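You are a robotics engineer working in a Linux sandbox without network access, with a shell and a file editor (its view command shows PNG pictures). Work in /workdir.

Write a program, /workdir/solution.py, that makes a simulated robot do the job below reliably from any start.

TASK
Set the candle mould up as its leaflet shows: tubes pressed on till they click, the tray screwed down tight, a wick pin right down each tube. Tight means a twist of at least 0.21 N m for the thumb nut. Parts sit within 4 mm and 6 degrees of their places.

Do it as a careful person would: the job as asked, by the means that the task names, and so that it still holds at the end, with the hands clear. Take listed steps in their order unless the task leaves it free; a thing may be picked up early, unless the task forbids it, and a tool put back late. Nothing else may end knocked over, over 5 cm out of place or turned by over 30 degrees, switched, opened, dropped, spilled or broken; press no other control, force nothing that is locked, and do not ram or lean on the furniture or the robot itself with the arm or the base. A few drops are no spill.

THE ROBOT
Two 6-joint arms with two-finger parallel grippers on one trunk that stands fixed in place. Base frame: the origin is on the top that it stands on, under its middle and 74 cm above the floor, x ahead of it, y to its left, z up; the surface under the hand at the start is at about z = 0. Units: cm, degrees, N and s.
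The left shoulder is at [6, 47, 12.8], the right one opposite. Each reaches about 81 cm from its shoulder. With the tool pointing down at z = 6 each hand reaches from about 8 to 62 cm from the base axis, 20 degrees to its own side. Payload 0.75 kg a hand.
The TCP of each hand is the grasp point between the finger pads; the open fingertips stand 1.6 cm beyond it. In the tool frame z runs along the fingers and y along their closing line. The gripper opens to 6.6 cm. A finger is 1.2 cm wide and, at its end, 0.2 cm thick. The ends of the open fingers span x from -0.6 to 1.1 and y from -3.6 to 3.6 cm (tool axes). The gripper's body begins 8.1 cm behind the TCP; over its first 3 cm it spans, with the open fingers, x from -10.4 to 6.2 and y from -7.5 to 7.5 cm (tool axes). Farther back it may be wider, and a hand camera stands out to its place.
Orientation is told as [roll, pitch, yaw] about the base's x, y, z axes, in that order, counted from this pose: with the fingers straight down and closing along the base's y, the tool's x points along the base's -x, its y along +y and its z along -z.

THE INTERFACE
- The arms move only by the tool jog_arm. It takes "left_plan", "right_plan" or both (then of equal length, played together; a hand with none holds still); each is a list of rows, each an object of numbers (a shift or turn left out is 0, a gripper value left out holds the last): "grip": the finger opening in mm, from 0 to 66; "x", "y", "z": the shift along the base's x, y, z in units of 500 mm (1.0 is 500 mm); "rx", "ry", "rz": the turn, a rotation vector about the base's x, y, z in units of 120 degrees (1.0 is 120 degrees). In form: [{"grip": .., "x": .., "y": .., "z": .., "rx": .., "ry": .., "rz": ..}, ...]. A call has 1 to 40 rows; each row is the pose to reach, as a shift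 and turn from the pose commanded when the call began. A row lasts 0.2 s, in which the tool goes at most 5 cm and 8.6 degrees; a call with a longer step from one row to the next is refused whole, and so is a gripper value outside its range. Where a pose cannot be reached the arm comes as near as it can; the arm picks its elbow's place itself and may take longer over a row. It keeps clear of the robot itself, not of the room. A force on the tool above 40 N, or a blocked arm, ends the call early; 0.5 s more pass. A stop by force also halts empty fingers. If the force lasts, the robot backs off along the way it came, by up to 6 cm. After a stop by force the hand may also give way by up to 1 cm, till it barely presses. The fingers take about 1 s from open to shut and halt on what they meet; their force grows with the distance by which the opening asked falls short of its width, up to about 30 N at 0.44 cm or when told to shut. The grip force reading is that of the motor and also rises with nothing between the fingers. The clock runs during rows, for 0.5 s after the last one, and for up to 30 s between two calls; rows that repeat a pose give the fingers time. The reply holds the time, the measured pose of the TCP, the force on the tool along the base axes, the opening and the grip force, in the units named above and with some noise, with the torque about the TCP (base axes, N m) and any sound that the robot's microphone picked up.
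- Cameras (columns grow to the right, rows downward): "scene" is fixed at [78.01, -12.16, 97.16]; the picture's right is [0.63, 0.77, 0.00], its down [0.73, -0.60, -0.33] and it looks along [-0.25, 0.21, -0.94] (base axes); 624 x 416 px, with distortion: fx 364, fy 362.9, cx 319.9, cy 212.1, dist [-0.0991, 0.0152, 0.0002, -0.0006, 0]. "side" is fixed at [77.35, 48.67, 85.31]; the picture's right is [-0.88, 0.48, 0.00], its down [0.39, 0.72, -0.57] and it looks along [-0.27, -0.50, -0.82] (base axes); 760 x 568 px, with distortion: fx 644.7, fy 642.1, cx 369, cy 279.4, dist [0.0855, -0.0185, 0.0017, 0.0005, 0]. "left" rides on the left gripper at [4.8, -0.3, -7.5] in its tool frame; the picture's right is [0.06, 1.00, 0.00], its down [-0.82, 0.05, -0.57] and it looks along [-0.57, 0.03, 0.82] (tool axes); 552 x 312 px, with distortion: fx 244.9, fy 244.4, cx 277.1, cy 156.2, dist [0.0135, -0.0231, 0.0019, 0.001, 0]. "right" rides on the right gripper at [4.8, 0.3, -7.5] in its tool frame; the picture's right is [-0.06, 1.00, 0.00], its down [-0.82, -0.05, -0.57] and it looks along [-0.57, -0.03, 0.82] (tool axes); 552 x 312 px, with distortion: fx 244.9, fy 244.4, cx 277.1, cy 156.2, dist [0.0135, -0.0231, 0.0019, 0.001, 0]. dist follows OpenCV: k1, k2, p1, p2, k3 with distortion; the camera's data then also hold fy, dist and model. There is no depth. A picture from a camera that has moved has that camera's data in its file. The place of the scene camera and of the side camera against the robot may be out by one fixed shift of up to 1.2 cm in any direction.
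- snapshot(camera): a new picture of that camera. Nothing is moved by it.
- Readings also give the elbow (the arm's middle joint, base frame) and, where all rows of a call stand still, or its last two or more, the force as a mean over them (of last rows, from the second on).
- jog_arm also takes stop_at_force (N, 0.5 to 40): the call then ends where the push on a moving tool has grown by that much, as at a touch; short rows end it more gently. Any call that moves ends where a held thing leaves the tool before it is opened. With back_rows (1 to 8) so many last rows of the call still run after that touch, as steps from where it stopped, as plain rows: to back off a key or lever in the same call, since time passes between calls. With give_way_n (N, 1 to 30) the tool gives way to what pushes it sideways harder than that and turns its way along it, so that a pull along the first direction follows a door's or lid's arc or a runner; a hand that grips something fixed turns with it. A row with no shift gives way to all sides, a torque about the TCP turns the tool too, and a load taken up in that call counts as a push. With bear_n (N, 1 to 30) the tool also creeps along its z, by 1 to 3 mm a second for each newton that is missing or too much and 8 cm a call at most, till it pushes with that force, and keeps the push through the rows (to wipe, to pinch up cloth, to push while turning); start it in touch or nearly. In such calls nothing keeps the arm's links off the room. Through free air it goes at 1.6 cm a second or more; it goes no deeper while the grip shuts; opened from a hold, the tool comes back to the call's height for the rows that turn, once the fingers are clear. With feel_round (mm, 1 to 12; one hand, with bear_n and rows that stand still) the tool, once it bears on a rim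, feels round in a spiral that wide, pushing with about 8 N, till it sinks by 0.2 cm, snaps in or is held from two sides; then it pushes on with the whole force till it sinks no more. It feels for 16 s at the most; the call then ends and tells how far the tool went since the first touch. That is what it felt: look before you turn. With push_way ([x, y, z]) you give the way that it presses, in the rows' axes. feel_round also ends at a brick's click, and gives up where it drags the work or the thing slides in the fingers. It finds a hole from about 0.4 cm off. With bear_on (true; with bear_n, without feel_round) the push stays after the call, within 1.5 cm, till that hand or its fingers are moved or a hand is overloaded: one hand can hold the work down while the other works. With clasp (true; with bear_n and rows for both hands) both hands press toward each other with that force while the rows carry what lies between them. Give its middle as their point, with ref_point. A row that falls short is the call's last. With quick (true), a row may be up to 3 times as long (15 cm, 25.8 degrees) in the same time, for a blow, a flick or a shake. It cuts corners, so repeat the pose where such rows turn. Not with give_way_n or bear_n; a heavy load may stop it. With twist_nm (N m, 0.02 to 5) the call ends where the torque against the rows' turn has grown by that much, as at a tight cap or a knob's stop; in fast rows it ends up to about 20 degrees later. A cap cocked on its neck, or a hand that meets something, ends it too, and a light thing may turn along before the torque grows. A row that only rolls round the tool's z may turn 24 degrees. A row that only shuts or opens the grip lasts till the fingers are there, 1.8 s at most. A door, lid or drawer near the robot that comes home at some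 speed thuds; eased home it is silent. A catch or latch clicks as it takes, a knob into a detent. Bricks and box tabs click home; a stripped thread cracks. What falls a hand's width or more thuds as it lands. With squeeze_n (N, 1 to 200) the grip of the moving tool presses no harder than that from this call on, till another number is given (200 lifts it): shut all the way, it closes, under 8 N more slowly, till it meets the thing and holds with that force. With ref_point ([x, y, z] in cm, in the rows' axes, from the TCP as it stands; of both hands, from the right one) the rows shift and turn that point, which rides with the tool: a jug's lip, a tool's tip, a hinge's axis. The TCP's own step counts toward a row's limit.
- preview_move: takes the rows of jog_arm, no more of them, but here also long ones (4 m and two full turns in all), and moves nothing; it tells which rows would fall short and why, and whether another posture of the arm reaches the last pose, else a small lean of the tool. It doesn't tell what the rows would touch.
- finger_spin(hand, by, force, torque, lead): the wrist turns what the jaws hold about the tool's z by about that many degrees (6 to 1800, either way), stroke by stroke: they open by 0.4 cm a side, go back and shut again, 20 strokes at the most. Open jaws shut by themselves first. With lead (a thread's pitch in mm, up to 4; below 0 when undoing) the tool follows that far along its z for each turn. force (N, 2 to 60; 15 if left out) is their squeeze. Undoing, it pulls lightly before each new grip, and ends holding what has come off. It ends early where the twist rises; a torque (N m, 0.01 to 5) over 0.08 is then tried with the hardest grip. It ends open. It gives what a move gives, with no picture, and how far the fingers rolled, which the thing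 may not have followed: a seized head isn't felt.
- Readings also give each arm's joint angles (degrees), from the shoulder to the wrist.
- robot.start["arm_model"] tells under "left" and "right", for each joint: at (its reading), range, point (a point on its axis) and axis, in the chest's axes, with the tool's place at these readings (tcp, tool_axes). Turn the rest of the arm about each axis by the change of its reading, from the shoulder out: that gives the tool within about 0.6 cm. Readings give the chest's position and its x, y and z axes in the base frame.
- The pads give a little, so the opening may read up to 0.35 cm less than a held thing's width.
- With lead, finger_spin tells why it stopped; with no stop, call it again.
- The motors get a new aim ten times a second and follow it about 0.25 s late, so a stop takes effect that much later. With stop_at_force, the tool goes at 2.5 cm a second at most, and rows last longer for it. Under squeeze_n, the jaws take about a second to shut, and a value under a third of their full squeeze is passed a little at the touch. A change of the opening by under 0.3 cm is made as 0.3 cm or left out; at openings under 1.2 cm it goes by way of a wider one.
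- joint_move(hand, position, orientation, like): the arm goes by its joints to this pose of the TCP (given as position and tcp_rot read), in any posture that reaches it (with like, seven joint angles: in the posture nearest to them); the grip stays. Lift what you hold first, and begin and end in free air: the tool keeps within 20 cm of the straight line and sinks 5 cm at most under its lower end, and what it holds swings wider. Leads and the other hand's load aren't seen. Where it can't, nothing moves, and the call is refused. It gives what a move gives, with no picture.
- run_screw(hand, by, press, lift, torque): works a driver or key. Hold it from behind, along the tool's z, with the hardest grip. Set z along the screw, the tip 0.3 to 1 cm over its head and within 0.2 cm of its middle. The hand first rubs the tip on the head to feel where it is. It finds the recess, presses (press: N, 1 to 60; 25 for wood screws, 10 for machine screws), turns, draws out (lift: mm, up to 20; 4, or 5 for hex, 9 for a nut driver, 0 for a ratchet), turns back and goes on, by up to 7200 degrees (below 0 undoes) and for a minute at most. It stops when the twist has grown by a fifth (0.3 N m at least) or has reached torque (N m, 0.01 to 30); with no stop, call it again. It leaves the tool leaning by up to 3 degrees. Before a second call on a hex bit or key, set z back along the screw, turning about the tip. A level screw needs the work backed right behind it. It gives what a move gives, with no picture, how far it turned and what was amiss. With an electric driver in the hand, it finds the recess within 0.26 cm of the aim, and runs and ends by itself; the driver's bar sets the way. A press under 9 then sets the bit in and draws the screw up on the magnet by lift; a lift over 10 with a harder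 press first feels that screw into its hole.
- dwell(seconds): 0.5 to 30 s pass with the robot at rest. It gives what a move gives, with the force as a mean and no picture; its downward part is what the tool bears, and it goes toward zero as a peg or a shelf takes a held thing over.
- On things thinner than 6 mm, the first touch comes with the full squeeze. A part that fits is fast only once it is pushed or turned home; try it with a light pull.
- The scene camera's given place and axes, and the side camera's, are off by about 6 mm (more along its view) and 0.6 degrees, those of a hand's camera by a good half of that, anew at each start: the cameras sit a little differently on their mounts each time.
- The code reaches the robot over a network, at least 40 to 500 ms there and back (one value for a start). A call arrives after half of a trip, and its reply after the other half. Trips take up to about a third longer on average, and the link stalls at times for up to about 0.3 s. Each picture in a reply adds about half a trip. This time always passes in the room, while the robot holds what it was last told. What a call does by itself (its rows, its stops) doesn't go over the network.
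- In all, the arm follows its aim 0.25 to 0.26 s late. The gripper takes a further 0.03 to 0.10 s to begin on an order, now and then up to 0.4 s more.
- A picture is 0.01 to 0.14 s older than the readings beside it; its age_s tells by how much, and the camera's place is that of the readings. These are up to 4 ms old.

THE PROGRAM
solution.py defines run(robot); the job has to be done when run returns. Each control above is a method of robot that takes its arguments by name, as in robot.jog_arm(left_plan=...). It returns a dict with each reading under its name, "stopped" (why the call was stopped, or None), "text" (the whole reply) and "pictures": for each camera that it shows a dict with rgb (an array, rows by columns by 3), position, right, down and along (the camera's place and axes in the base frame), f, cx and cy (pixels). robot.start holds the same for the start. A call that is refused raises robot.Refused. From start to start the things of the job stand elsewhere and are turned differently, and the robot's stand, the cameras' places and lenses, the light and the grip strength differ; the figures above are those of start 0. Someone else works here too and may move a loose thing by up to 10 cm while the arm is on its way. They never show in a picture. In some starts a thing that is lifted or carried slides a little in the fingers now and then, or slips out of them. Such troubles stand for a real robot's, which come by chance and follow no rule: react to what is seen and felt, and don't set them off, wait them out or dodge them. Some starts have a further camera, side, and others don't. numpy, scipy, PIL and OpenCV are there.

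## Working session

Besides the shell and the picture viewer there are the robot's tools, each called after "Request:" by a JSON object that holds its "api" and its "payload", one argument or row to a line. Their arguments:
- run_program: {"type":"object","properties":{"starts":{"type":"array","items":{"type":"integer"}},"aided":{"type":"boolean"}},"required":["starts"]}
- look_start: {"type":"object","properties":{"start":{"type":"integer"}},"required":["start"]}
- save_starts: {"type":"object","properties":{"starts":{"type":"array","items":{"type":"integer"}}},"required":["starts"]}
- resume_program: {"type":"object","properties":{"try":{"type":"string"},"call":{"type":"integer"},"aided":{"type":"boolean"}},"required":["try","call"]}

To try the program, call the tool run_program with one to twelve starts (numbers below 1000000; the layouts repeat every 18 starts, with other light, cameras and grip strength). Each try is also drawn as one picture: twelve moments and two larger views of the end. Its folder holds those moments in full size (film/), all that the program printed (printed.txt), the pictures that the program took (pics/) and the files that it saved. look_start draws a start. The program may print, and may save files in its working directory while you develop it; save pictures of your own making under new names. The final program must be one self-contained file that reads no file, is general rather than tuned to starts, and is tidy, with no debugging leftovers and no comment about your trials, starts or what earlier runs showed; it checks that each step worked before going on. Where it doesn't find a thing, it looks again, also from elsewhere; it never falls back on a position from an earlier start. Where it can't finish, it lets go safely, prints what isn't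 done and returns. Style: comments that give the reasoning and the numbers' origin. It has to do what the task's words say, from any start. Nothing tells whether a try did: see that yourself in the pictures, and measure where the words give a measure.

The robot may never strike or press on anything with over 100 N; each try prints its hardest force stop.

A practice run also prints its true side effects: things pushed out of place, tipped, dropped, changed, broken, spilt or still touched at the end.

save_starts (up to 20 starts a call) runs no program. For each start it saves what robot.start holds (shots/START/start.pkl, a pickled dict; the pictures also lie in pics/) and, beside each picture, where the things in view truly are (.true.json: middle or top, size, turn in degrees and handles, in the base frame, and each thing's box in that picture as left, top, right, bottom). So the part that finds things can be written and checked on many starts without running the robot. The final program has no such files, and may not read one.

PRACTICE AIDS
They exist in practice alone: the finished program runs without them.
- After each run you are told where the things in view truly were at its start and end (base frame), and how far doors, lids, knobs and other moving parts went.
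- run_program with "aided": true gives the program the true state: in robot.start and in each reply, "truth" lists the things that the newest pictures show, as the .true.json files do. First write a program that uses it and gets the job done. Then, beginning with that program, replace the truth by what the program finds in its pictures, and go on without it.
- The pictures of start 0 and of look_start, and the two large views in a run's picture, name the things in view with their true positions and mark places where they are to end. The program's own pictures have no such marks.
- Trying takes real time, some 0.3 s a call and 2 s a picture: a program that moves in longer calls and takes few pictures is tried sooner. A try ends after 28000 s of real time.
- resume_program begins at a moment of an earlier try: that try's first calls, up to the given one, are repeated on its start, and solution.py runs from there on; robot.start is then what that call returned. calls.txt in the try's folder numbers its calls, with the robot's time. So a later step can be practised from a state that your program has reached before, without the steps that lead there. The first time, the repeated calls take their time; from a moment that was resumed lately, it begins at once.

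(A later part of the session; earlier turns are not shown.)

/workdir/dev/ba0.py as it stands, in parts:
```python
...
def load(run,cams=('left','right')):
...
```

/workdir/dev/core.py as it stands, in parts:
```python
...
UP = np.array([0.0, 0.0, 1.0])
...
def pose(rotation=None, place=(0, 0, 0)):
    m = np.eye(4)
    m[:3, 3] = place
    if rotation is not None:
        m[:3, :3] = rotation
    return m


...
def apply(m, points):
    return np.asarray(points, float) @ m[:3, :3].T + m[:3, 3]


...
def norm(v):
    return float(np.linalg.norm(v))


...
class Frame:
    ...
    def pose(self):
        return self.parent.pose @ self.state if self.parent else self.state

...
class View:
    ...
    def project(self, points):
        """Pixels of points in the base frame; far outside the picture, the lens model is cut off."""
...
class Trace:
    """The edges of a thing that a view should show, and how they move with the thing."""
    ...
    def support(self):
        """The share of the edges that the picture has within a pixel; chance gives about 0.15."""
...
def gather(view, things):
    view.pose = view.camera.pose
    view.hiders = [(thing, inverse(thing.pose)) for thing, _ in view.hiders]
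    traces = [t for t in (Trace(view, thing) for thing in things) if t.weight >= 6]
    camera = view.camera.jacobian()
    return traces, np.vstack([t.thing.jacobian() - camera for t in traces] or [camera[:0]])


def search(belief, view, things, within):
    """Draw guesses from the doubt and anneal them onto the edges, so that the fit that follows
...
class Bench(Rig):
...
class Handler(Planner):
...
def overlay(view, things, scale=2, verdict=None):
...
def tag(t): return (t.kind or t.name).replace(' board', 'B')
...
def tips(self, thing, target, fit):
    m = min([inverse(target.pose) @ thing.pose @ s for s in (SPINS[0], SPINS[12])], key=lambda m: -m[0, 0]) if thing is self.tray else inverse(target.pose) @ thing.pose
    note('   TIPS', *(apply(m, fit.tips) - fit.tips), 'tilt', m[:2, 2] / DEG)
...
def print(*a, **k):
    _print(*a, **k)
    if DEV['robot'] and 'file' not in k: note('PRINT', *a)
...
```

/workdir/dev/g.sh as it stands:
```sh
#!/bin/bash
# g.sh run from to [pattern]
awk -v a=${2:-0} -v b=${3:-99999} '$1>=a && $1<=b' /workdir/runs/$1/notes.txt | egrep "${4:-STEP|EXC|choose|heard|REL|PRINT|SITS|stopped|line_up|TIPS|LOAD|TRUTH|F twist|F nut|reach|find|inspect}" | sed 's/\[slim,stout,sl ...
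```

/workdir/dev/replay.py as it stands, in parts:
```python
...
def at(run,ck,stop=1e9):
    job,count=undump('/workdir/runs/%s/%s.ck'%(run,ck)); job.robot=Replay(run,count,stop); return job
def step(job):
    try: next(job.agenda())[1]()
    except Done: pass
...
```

```bash
cd /workdir/dev; cat > t50.py <<'EOF'
from replay import *
core.note=lambda *a: None
run,ck,stop=sys.argv[1],sys.argv[2],int(sys.argv[3]); wanted=[int(a) for a in sys.argv[4:]]
j=at(run,ck,stop); shots=[]
lal=Handler.look_at_load; lk=Bench.look; last=[]
def look(self,name,*a,**k):
    v=lk(self,name,*a,**k); last.append((self.robot.count,v)); return v
Bench.look=look
def f(self,arm,cams,slid):
    lal(self,arm,cams,slid)
    for n,v in last[-len(cams):]:
        if n in wanted:
            gather(v,[]); im=overlay(v,[t for t in self.things if t is not arm.load],6)
            for u in Trace(v,arm.load).uv: cv2.circle(im,tuple(int(round(x)) for x in (u+.5)*6-.5),2,(255,0,255),-1)
            c=(v.project(arm.load.place-.8*UP)*6).astype(int); im=cv2.copyMakeBorder(im,400,400,400,400,0)
            w=380 if v.camera.parent is arm else 230
            shots.append(cv2.resize(im[c[1]+400-w:c[1]+400+w,c[0]+400-w:c[0]+400+w],(400,400),interpolation=cv2.INTER_AREA))
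            print(n,'eye-load',(v.eye-arm.load.place).round(1),{tag(t):round(s,2) for t,s in v.verdict.items() if s},'load %.2f'%Trace(v,arm.load).support())
Handler.look_at_load=f
step(j)
cv2.imwrite('../view/a.png',np.hstack(shots))
EOF
W=100 ./g.sh 041_start52 355 388 'look' | tr '\n' ';'; time python3 t50.py 041_start52 c0336 388 362 363 386 387
```

```text
 357 look right foot 0.79 tray 0.83 pinB 0.90; 358 look right foot 0.85 tray 0.79 pinB 0.92; 359 look left foot 0.76 tray 0.72; 362 look right foot 0.84 tray 0.80 pinB 0.88; 363 look left foot 0.87 tray 0.84; 365 look right foot 0.88 tray 0.79 pinB 0.89; 366 look left foot 0.88 tray 0.79; 370 look right foot 0.84 tray 0.88 pinB 0.83; 371 look right foot 0.80 tray 0.85 pinB 0.75; 372 look left foot 0.86 tray 0.84; 379 look right foot 0.81 tray 0.77 pinB 0.71; 380 look left foot 0.82 tray 0.74; 383 look right foot 0.82 tray 0.77 pinB 0.77; 384 look left foot 0.84 tray 0.80; 386 look right foot 0.87 tray 0.82 pinB 0.79; 387 look left foot 0.81 tray 0.76;362 eye-load [ -3.6 -20.8  13.2] {'foot': 0.84, 'tray': 0.8, 'pinB': 0.88} load 0.82
363 eye-load [3.3 5.8 8.1] {'foot': 0.87, 'tray': 0.84} load 0.76
386 eye-load [-18.8 -15.8   7.8] {'foot': 0.87, 'tray': 0.82, 'pinB': 0.79} load 0.68
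387 eye-load [3.2 5.7 8.2] {'foot': 0.81, 'tray': 0.76} load 0.82
real	0m17.118s
user	0m18.668s
sys	0m0.424s
```

View /workdir/view/a.png

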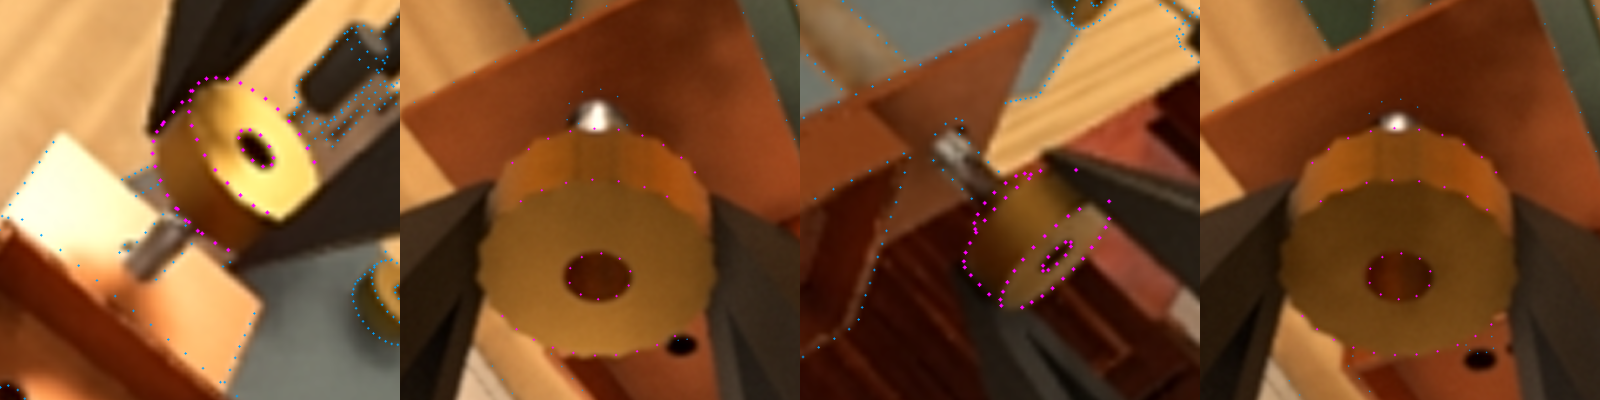

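```bash
cd /workdir; for r in 041_start52 041_start51 041_start42 041_start48; do echo == $r; grep -A1 'TIPS' runs/$r/notes.txt | grep -B1 'height nut' | grep -v '^--' | paste - - | sed 's/  */ /g' | awk '{print}' | cut -c1-120 | sed 's/height nut//'; grep 'since the first touch' runs/$r/notes.txt | sed 's/.*first touch: //' | cut -c1-24 | tr '\n' ' '; echo; done
```

```text
== 041_start52
 366 TIPS [0.03 0.01 1.01] tilt [-0.01 -0.49]	 366  @[13.1 0. 13. ] -> 1.01 (0.0s)
 387 TIPS [0.01 0. 1. ] tilt [-0.91 0.36]	 387  @[13.1 0. 13. ] -> 1.00 (0.0s)
 390 TIPS [ 0.37 -0.49 0.93] tilt [ 4.35 -4.09]	 390  @[13.1 0. 13. ] -> inf (0.0s)
 416 TIPS [ 0.01 -0.06 0.91] tilt [ 0.03 -0.51]	 416  @[13.1 0. 13. ] -> 0.91 (0.0s)
 419 TIPS [-0.22 -0.39 0.84] tilt [-0.04 -9.49]	 419  @[13.1 0. 13. ] -> 0.84 (0.0s)
 465 TIPS [ 0.01 -0.14 0.95] tilt [ 0.94 -6.74]	 465  @[13.1 0. 13. ] -> 0.95 (0.0s)
 468 TIPS [-0.09 0.06 0.58] tilt [ 2.77 -6.61]	 468  @[13.1 0. 13. ] -> 0.58 (0.0s)
 516 TIPS [-0. -0.05 0.8 ] tilt [ 0.15 -2.51]	 516  @[13.1 0. 13. ] -> 0.80 (0.0s)
 519 TIPS [-0.09 0.2 0.56] tilt [ 1.13 -1.36]	 519  @[13.1 0. 13. ] -> 0.56 (0.0s)
 575 TIPS [ 0.02 -0.07 0.84] tilt [-0.02 -0.05]	 575  @[13.1 0. 13. ] -> 0.84 (0.0s)
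 589 TIPS [-0.04 -0.04 0.84] tilt [ 0.36 -0.32]	 589  @[13.1 0. 13. ] -> 0.84 (0.0s)
 592 TIPS [ 0.04 0.14 -0.12] tilt [-0.11 -0.06]	 592  @[13.1 0. 13. ] -> -0.12 (0.0s)
 831 TIPS [ 0.01 -0.01 0.29] tilt [-1.28 0.18]	 831  @[-13.1 0. 13. ] -> 0.29 (0.0s)
[0.44, 0.4, -0.42] [0.42, -0.19, -0.7] [-0.26, -0.02, -0.41] |  [-0.32, -0.01, -0.26] [-0.27, 0.14, -0.93] | s 
== 041_start51
 424 TIPS [-0.01 -0.01 0.12] tilt [-0.89 -0.78]	 424  @[13.1 0. 13. ] -> 0.12 (0.0s)
 662 TIPS [-0.05 0.03 0.23] tilt [-0.06 -0.33]	 662  @[-13.1 0. 13. ] -> 0.23 (0.0s)

== 041_start42
 498 TIPS [ 0.01 -0.02 0.43] tilt [-0.9 -0.93]	 498  @[13.1 0. 13. ] -> 0.43 (0.0s)
 740 TIPS [-0.07 -0.01 0.04] tilt [0.22 0.1 ]	 740  @[-13.1 0. 13. ] -> 0.04 (0.0s)

== 041_start48
 340 TIPS [0.01 0.06 0.44] tilt [-0.99 -1.02]	 340  @[13.1 0. 13. ] -> 0.44 (0.0s)
 571 TIPS [-0. 0. 0.8] tilt [-0.61 -0.9 ]	 571  @[-13.1 0. 13. ] -> 0.80 (0.0s)
 609 TIPS [-0.01 -0.03 0.4 ] tilt [-2.05 -1.5 ]	 609  @[-13.1 0. 13. ] -> 0.40 (0.0s)
```

```bash
cd /workdir; cat > dev/t51.py <<'EOF'
import glob,re,sys
for f in sorted(glob.glob('/workdir/runs/0[34][0189]_*/notes.txt')):
    if f.split('/')[3]<sys.argv[1]: continue
    out=[];tips=''
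    for l in open(f):
        if 'TIPS' in l: tips=re.findall(r'\[(.*?)\]',l)[0].split()
        if 'since the first touch' in l: out.append('F')
        m=re.search(r'height (\w+) @\[ *(\S+).*-> (\S+)',l)
        if m and m[1]==sys.argv[2]: out.append(('+' if float(m[3])<{'nut':.55,'pin':9.05,'tray':1.6}.get(m[1],.6) else '-')+('(%s,%s)'%(tips[0],tips[1]) if out[-1:]==['F'] else ''))
        if 'STEP' in l and out and out[-1]!='|': out.append('|')
    print(f.split('/')[3],' '.join(out))
EOF
python3 dev/t51.py 038 nut; python3 dev/t51.py 040 pin | sed 's/F[^|]*|//g'
```

```text
038_start18 + | - - - + |
038_start19 
038_start20 + | - - - - - | + |
038_start22 
038_start23 
038_start25 + | + |
038_start26 
038_start27 + | - - - - - | - - + |
038_start28 
038_start30 - |
038_start31 
038_start35 + |
039_start27 - F +(-0.01,0.17) - F +(-0.,0.19) - F +(-0.02,0.13) + - F +(-0.,0.13) - F +(0.,0.41) - F +(0.,0.29) + - F -(-0.38,-0.91) - F -(0.04,-0.92) - F -(-0.8,-0.73)
040_start37 + | - - F +(-0.05,-0.01) |
040_start41 + | - - F +(-0.02,0.14) |
040_start44 - F +(-0.1,-0.04) | - F -(1.82,-0.55) + |
040_start46 + | - F -(-0.45,-0.29) - F -(-0.27,-0.1) - F -(3.23,2.16) | - + |
040_start47 - + | + |
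040_start49 + | - - F +(0.17,0.16) |
041_start40 F |
041_start42 + | + |
041_start48 + | - + |
041_start50 
041_start51 + | + |
041_start52 - - F -(0.37,-0.49) - F -(-0.22,-0.39) - F -(-0.09,0.06) - F -(-0.09,0.2) | - - F +(0.04,0.14) | + |
040_start37  + | + | + | - +
040_start41  + | + | + | +
040_start44   + | + | + | +
040_start46  - - + | + | + | - - +
040_start47 - + | + | + | +
040_start49  + | + | + | - +
041_start40 
041_start42 + | + | + | +
041_start48 - + | - - + | + | +
041_start50 
041_start51 + | + | - - + | +
041_start52   - + | - + | + | - - +
```

```bash
cd /workdir/dev; cat > t52.py <<'EOF'
from replay import *
core.note=lambda *a: None
run,ck,stop=sys.argv[1],sys.argv[2],int(sys.argv[3]); wanted=[int(a) for a in sys.argv[4:]]
j=at(run,ck,stop); shots=[]
lal=Handler.look_at_load; lk=Bench.look; last=[]
def look(self,name,*a,**k):
    v=lk(self,name,*a,**k); last.append((self.robot.count,v)); return v
Bench.look=look
def f(self,arm,cams,slid):
    lal(self,arm,cams,slid)
    for n,v in last[-len(cams):]:
        if n in wanted:
            gather(v,[]); Z=16; st=min(self.studs,key=lambda s:norm(s.pose[:3,3]-arm.load.place)); x=st.at[0,3]
            c=v.project(apply(self.foot.pose,(x,0,12.6))); w=int(1.9*v.focal[0]/norm(v.eye-st.pose[:3,3])); Z=200/w
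            M=np.array([[Z,0,200-Z*c[0]],[0,Z,200-Z*c[1]]]); im=cv2.warpAffine(v.rgb[...,::-1],M,(400,400),flags=cv2.INTER_CUBIC)
            im=(255*(im/255.)**.7).astype(np.uint8)
            for t,col in ((self.foot,(0,255,0)),(self.tray,(255,160,0)),(arm.load,(255,0,255))):
                for u in Trace(v,t).uv: cv2.circle(im,tuple(int(round(x)) for x in M@[*u,1]),2,col,-1)
            o=v.project(apply(self.foot.pose,[(x,0,11.3),(x,.5,11.3)]))@M[:,:2].T+M[:,2]
            cv2.arrowedLine(im,(40,360),tuple((o[1]-o[0]+(40,360)).astype(int).tolist()),(0,255,255),2); cv2.putText(im,str(n),(5,20),0,.6,(0,255,255),2)
            shots.append(im)
Handler.look_at_load=f
step(j)
shots+=[0*shots[0]]*(-len(shots)%4)
cv2.imwrite('../view/a.png',np.vstack([np.hstack(shots[i:i+4]) for i in range(0,len(shots),4)]))
EOF
python3 t52.py 041_start52 c0336 388 358 359 362 363 371 372 383 384
```

```text
(no output)
```

View /workdir/view/a.png

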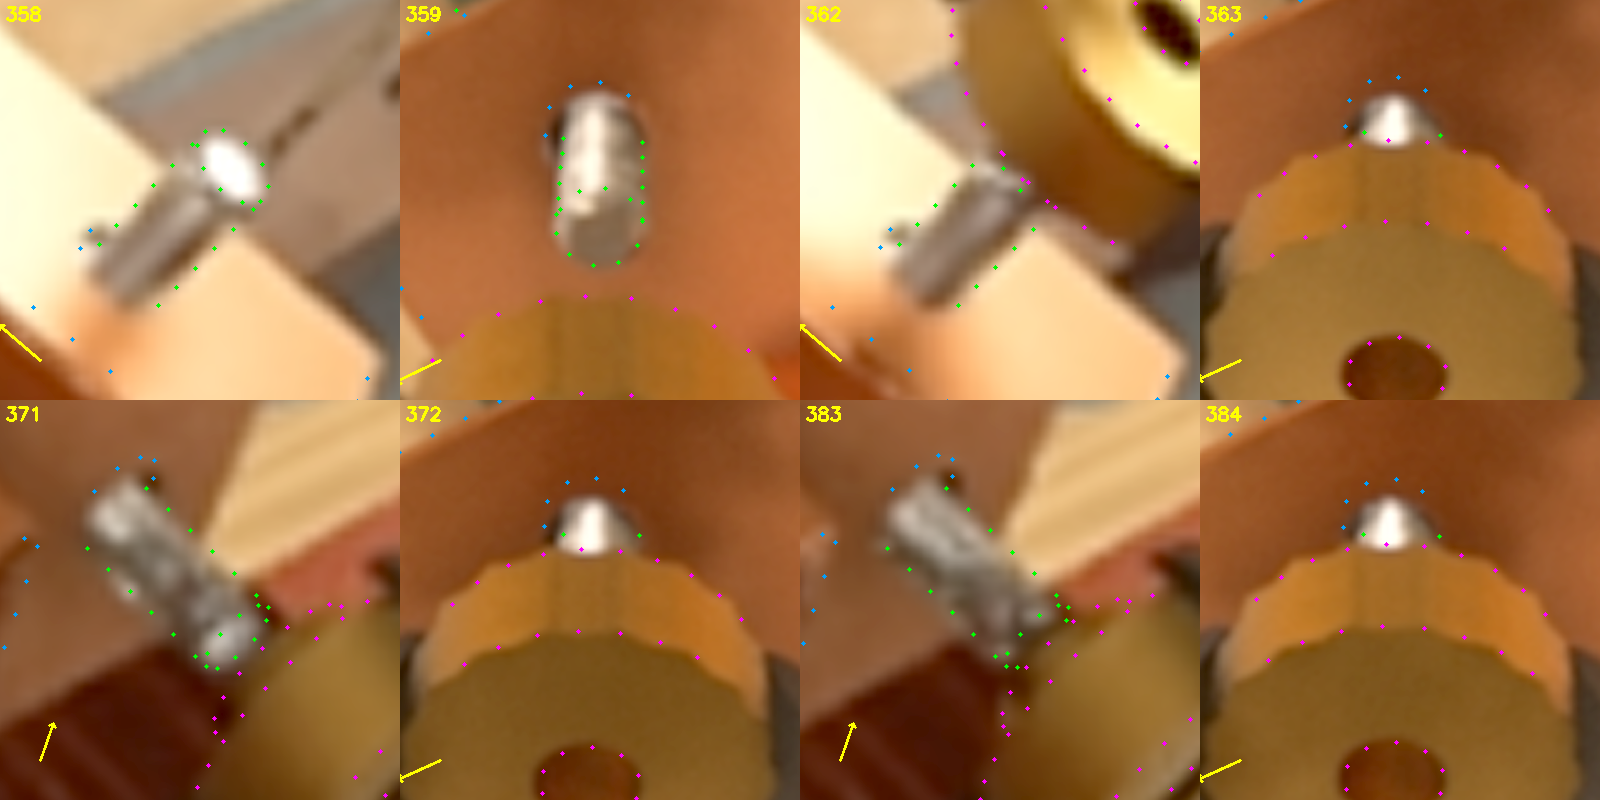

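```bash
cd /workdir; sed -n '262,300p' runs/041_start48/notes.txt | grep -v 'settle\|choose \[\]\|shed' | sed 's/  */ /g; s/\[@[^>]*\]\] /G /' | cut -c1-170; cat > dev/t53.py <<'EOF'
from replay import *
L=pickle.load(open('/workdir/runs/%s/log.pkl'%sys.argv[1],'rb'))
for l in L[1:]:
    if int(sys.argv[3])<=l[4]<=int(sys.argv[4]) and l[0]!='snapshot':
        r=l[2]; s=sys.argv[2]; print(l[4],l[0],len(l[1].get(s+'_plan',[])),r[s+'_position'],'q',r[s+'_joint angles'],'F',r[s+'_contact_force'],bool(r['stopped']))
EOF
cd dev; python3 t53.py 041_start48 right 215 232
```

```text
 207 find [tray] [ 44. 80. -20. 16.] -> ['[61.98 -2.43 0. ]/180'] [' 0.63', ' 0.63', ' 0.33', ' 0.32'] (2.7s)
 207 choose [tray] G -> Plan(6.5 right tray take 3.1 [59.04 -7.97 2.1 ]/50 give 0.2 [40.43 -4.77 13.26]/50) goal @[ 0. 0. 11.2] (0.5s)
 207 > take Plan(6.5 right tray take 3.1 [59.04 -7.97 2.1 ]/50 give 0.2 [40.43 -4.77 13.26]/50) goal @[ 0. 0. 11.2]
 209 travel right [ 19.8 47.9 60. 53.6 61.1 -89.7] -> None (7.6s)
 210 look right foot 0.75 tray 0.66 pinB 0.82
 210 inspect right tray -> tray (1.0s)
 212 look right foot 0.84 pinB 0.80 tray 0.76
 215 grip right 0 -> open 6.60 0.19 (2.2s)
 217 look right foot 0.86
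 217 LOAD tray slid 1 moved [0.09 0.02 0.05] [ 0.79 -2.38 0.73] open 0.19 t 408
 217 > bring right [44.48 -0.13 11.17]/180
 220 travel left [-10. -25. 90. 0. 80. 0.] -> None (10.8s)
 222 < jog_arm {} stopped in row 3 (right hand): the force on the tool passed its limit at 40 N (the readings are from after the stop); the commanded pose is now the meas
 224 < jog_arm {} stopped in row 4 (right hand): the force on the tool passed its limit at 40 N (the readings are from after the stop); the commanded pose is now the meas
 224 PRINT Trouble: the right arm was stopped on its way
 224 > recover
 224 > put_down right [61.98 -2.43 0. ]/180
 224 > bring right [61.98 -2.43 0. ]/180
 226 travel right [ 25.2 54.5 41.9 46. 65.6 -75.6] -> None (5.5s)
 227 look right foot 0.92
 227 LOAD tray slid 1 moved [ 0.07 -0.03 0.01] [ 0.1 -4.16 -0.24] open 0.19 t 422
 229 > let_go right
 230 grip right 1.20 -> open 6.60 1.21 (1.8s)
 231 CHECKPOINT c0231 time 431 real 727
 231 STEP the tray isn't on
 231 > hunt [tray] [62. -2.5 0. ] 
 232 look scene foot 0.74 tray 0.86 tubeB 0.89 pinB 0.89
 233 look side foot 0.75 tray 0.86 tubeB 0.91 pinB 0.91
 235 travel right [ 33. 27.9 63.1 -7.9 44.3 -127.4] -> None (5.1s)
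 236 look right foot 0.95 tray 0.84 tubeB 0.93 pinB 0.91
215 jog_arm 1 [59.72, -7.61, 2.55] q [24.6, 58.0, 0.0, 48.6, 54.1, 56.0, -87.3] F [7.4, 3.4, 0.6] False
216 jog_arm 9 [59.53, -7.71, 5.55] q [24.6, 55.8, 0.0, 46.6, 51.1, 59.5, -82.5] F [-5.5, -2.0, -4.7] False
218 joint_move 0 [59.55, -7.7, 5.6] q [24.6, 55.8, 0.0, 46.5, 51.1, 59.5, -82.5] F [-3.7, -2.0, -4.7] False
219 jog_arm 0 [59.58, -7.68, 5.73] q [24.6, 55.8, 0.0, 46.4, 51.1, 59.5, -82.5] F [-0.8, -0.2, -3.9] False
220 jog_arm 0 [59.59, -7.67, 5.78] q [24.6, 55.7, 0.0, 46.4, 51.1, 59.5, -82.5] F [-0.2, 0.9, -3.7] False
221 joint_move 0 [59.59, -7.67, 5.78] q [24.6, 55.8, 0.0, 46.4, 51.1, 59.5, -82.5] F [11.6, 5.5, -1.0] False
222 jog_arm 13 [58.26, -7.36, 4.92] q [25.9, 53.9, 0.0, 50.4, 49.0, 58.1, -79.1] F [-22.1, -9.7, -0.7] True
223 joint_move 0 [58.45, -7.54, 5.03] q [25.8, 53.9, 0.0, 50.0, 48.6, 58.2, -78.7] F [-3.1, -2.0, -1.9] False
224 jog_arm 13 [56.75, -6.98, 5.87] q [27.6, 49.8, 0.0, 55.2, 46.2, 56.1, -74.8] F [-23.5, -12.6, -1.4] True
225 joint_move 0 [56.86, -7.14, 5.53] q [27.4, 50.3, 0.0, 54.7, 45.8, 56.5, -74.5] F [6.1, 2.5, -2.0] False
226 jog_arm 10 [59.27, -7.97, 8.92] q [24.7, 54.3, 0.0, 42.1, 47.1, 64.9, -78.0] F [-16.8, -7.2, -4.5] False
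228 jog_arm 12 [59.51, -7.84, 3.22] q [25.6, 58.9, 0.0, 42.1, 43.9, 61.4, -78.9] F [22.4, 9.9, -2.0] False
229 jog_arm 4 [59.46, -7.79, 2.86] q [25.6, 59.1, 0.0, 42.5, 44.3, 61.0, -79.4] F [-19.4, -9.3, -0.6] False
230 jog_arm 1 [59.47, -7.78, 2.89] q [25.6, 59.1, 0.0, 42.5, 44.4, 61.0, -79.4] F [-17.4, -6.9, -1.0] False
231 jog_arm 9 [59.19, -12.89, 7.33] q [21.0, 49.4, 0.0, 52.5, 45.1, 64.1, -83.6] F [8.9, 4.1, -0.5] False
```

```bash
cd /workdir; grep -n 'STEP' runs/041_start42/notes.txt | cut -c1-50 | tr '\n' ';'; sed -n '640,690p' runs/041_start42/notes.txt | grep -v 'settle\|choose \[\]\|shed\|look' | sed 's/  */ /g; s/\[@[^>]*\]\] /G /' | cut -c1-200
```

```text
2:   0 STEP the parts aren't found;25:  26 STEP not all tubes are on;83:  71 STEP a tube hasn't clicked;104:  95 STEP not all tubes are on;181: 158 STEP not all tubes are on;239: 205 STEP a tube hasn't clicked;258: 228 STEP not all tubes are on;367: 305 STEP the tray isn't on;494: 442 STEP not both nuts are on;563: 502 STEP a nut isn't tight;644: 674 STEP not both nuts are on;681: 702 STEP not both nuts are on;731: 744 STEP a nut isn't tight;812: 916 STEP not all wick pins are in;898:1000 STEP not all wick pins are in;968:1057 STEP not all wick pins are in;1043:1124 STEP not all wick pins are in; 674 F nut [ 0.02 -0.06 -0.01]
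 674 CHECKPOINT c0674 time 1444 real 2280
 674 STEP not both nuts are on
 674 choose [nut] G True -> None (0.0s)
 674 choose [nut] G -> None (0.0s)
 674 > hunt [nut,nut,nut] [53.4 33.7 -0. ] 
 678 travel left [ 2.1 24.5 57. 35.9 95.3 93.1] -> None (5.0s)
 679 find [nut,nut] [35. 71. 16. 52.] -> ['[43.91 27.75 0.97]/165', None] [' 0.62', ' 0.61', ' 0.47', ' 0.36', ' 0.35'] (4.9s)
 679 choose [nut,nut,nut] G -> Plan(11.0 left nut take 5.0 [43.25 27.85 2.1 ]/55 give 4.3 [42.88 -6.44 14.29]/40) goal @[-13.1 0. 13. ] (3.4s)
 679 > take Plan(11.0 left nut take 5.0 [43.25 27.85 2.1 ]/55 give 4.3 [42.88 -6.44 14.29]/40) goal @[-13.1 0. 13. ]
 682 travel left [ 38.8 -3.1 143.1 -117.2 24.4 130.8] -> None (12.1s)
 683 inspect left nut -> nut (0.9s)
 690 grip left 0 -> open 2.86 6.55 (1.6s)
 692 LOAD nut slid 1 moved [ 0.07 0.02 -0.2 ] [ 0.49 -0.31 -0.41] open 2.86 t 1485
 692 > bring left [43. -6.73 13.02]/180
 695 travel right [-10. -25. 90. 0. 80. 0.] -> None (11.0s)
 695 PRINT Trouble: no clear way for the left arm
 695 > recover
 695 > put_down left [41. 40. 0.8]/180
 695 > bring left [41. 40. 0.8]/180
 697 travel left [ -7.3 1.1 133.5 59.4 40.2 -107.1] -> None (17.4s)
 698 LOAD nut slid 1 moved [-0.03 0. 0.06] [-0.05 0.09 0.04] open 2.86 t 1504
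 700 > let_go left
 701 grip left 4.00 -> open 4.02 6.55 (1.4s)
 702 CHECKPOINT c0702 time 1513 real 2367
 702 STEP not both nuts are on
 702 choose [nut] G True -> None (0.0s)
 702 choose [nut] G -> None (0.0s)
 702 > hunt [nut,nut,nut] [53.4 33.7 -0. ] 
 707 travel left [ 21.3 6.3 83.6 -18. 58.7 -152.1] -> None (7.7s)
 708 find [nut,nut] [35. 71. 16. 52.] -> ['[40.84 40.15 0.84]/176', None] [' 0.75', ' 0.71', ' 0.70', ' 0.66', ' 0.58'] (4.7s)
 708 choose [nut,nut,nut] G -> Plan(8.0 left nut take 2.8 [40.29 40.03 1.99]/53 give 2.4 [42.98 -6.28 14.2 ]/50) goal @[-13.1 0. 13. ] (2.8s)
```

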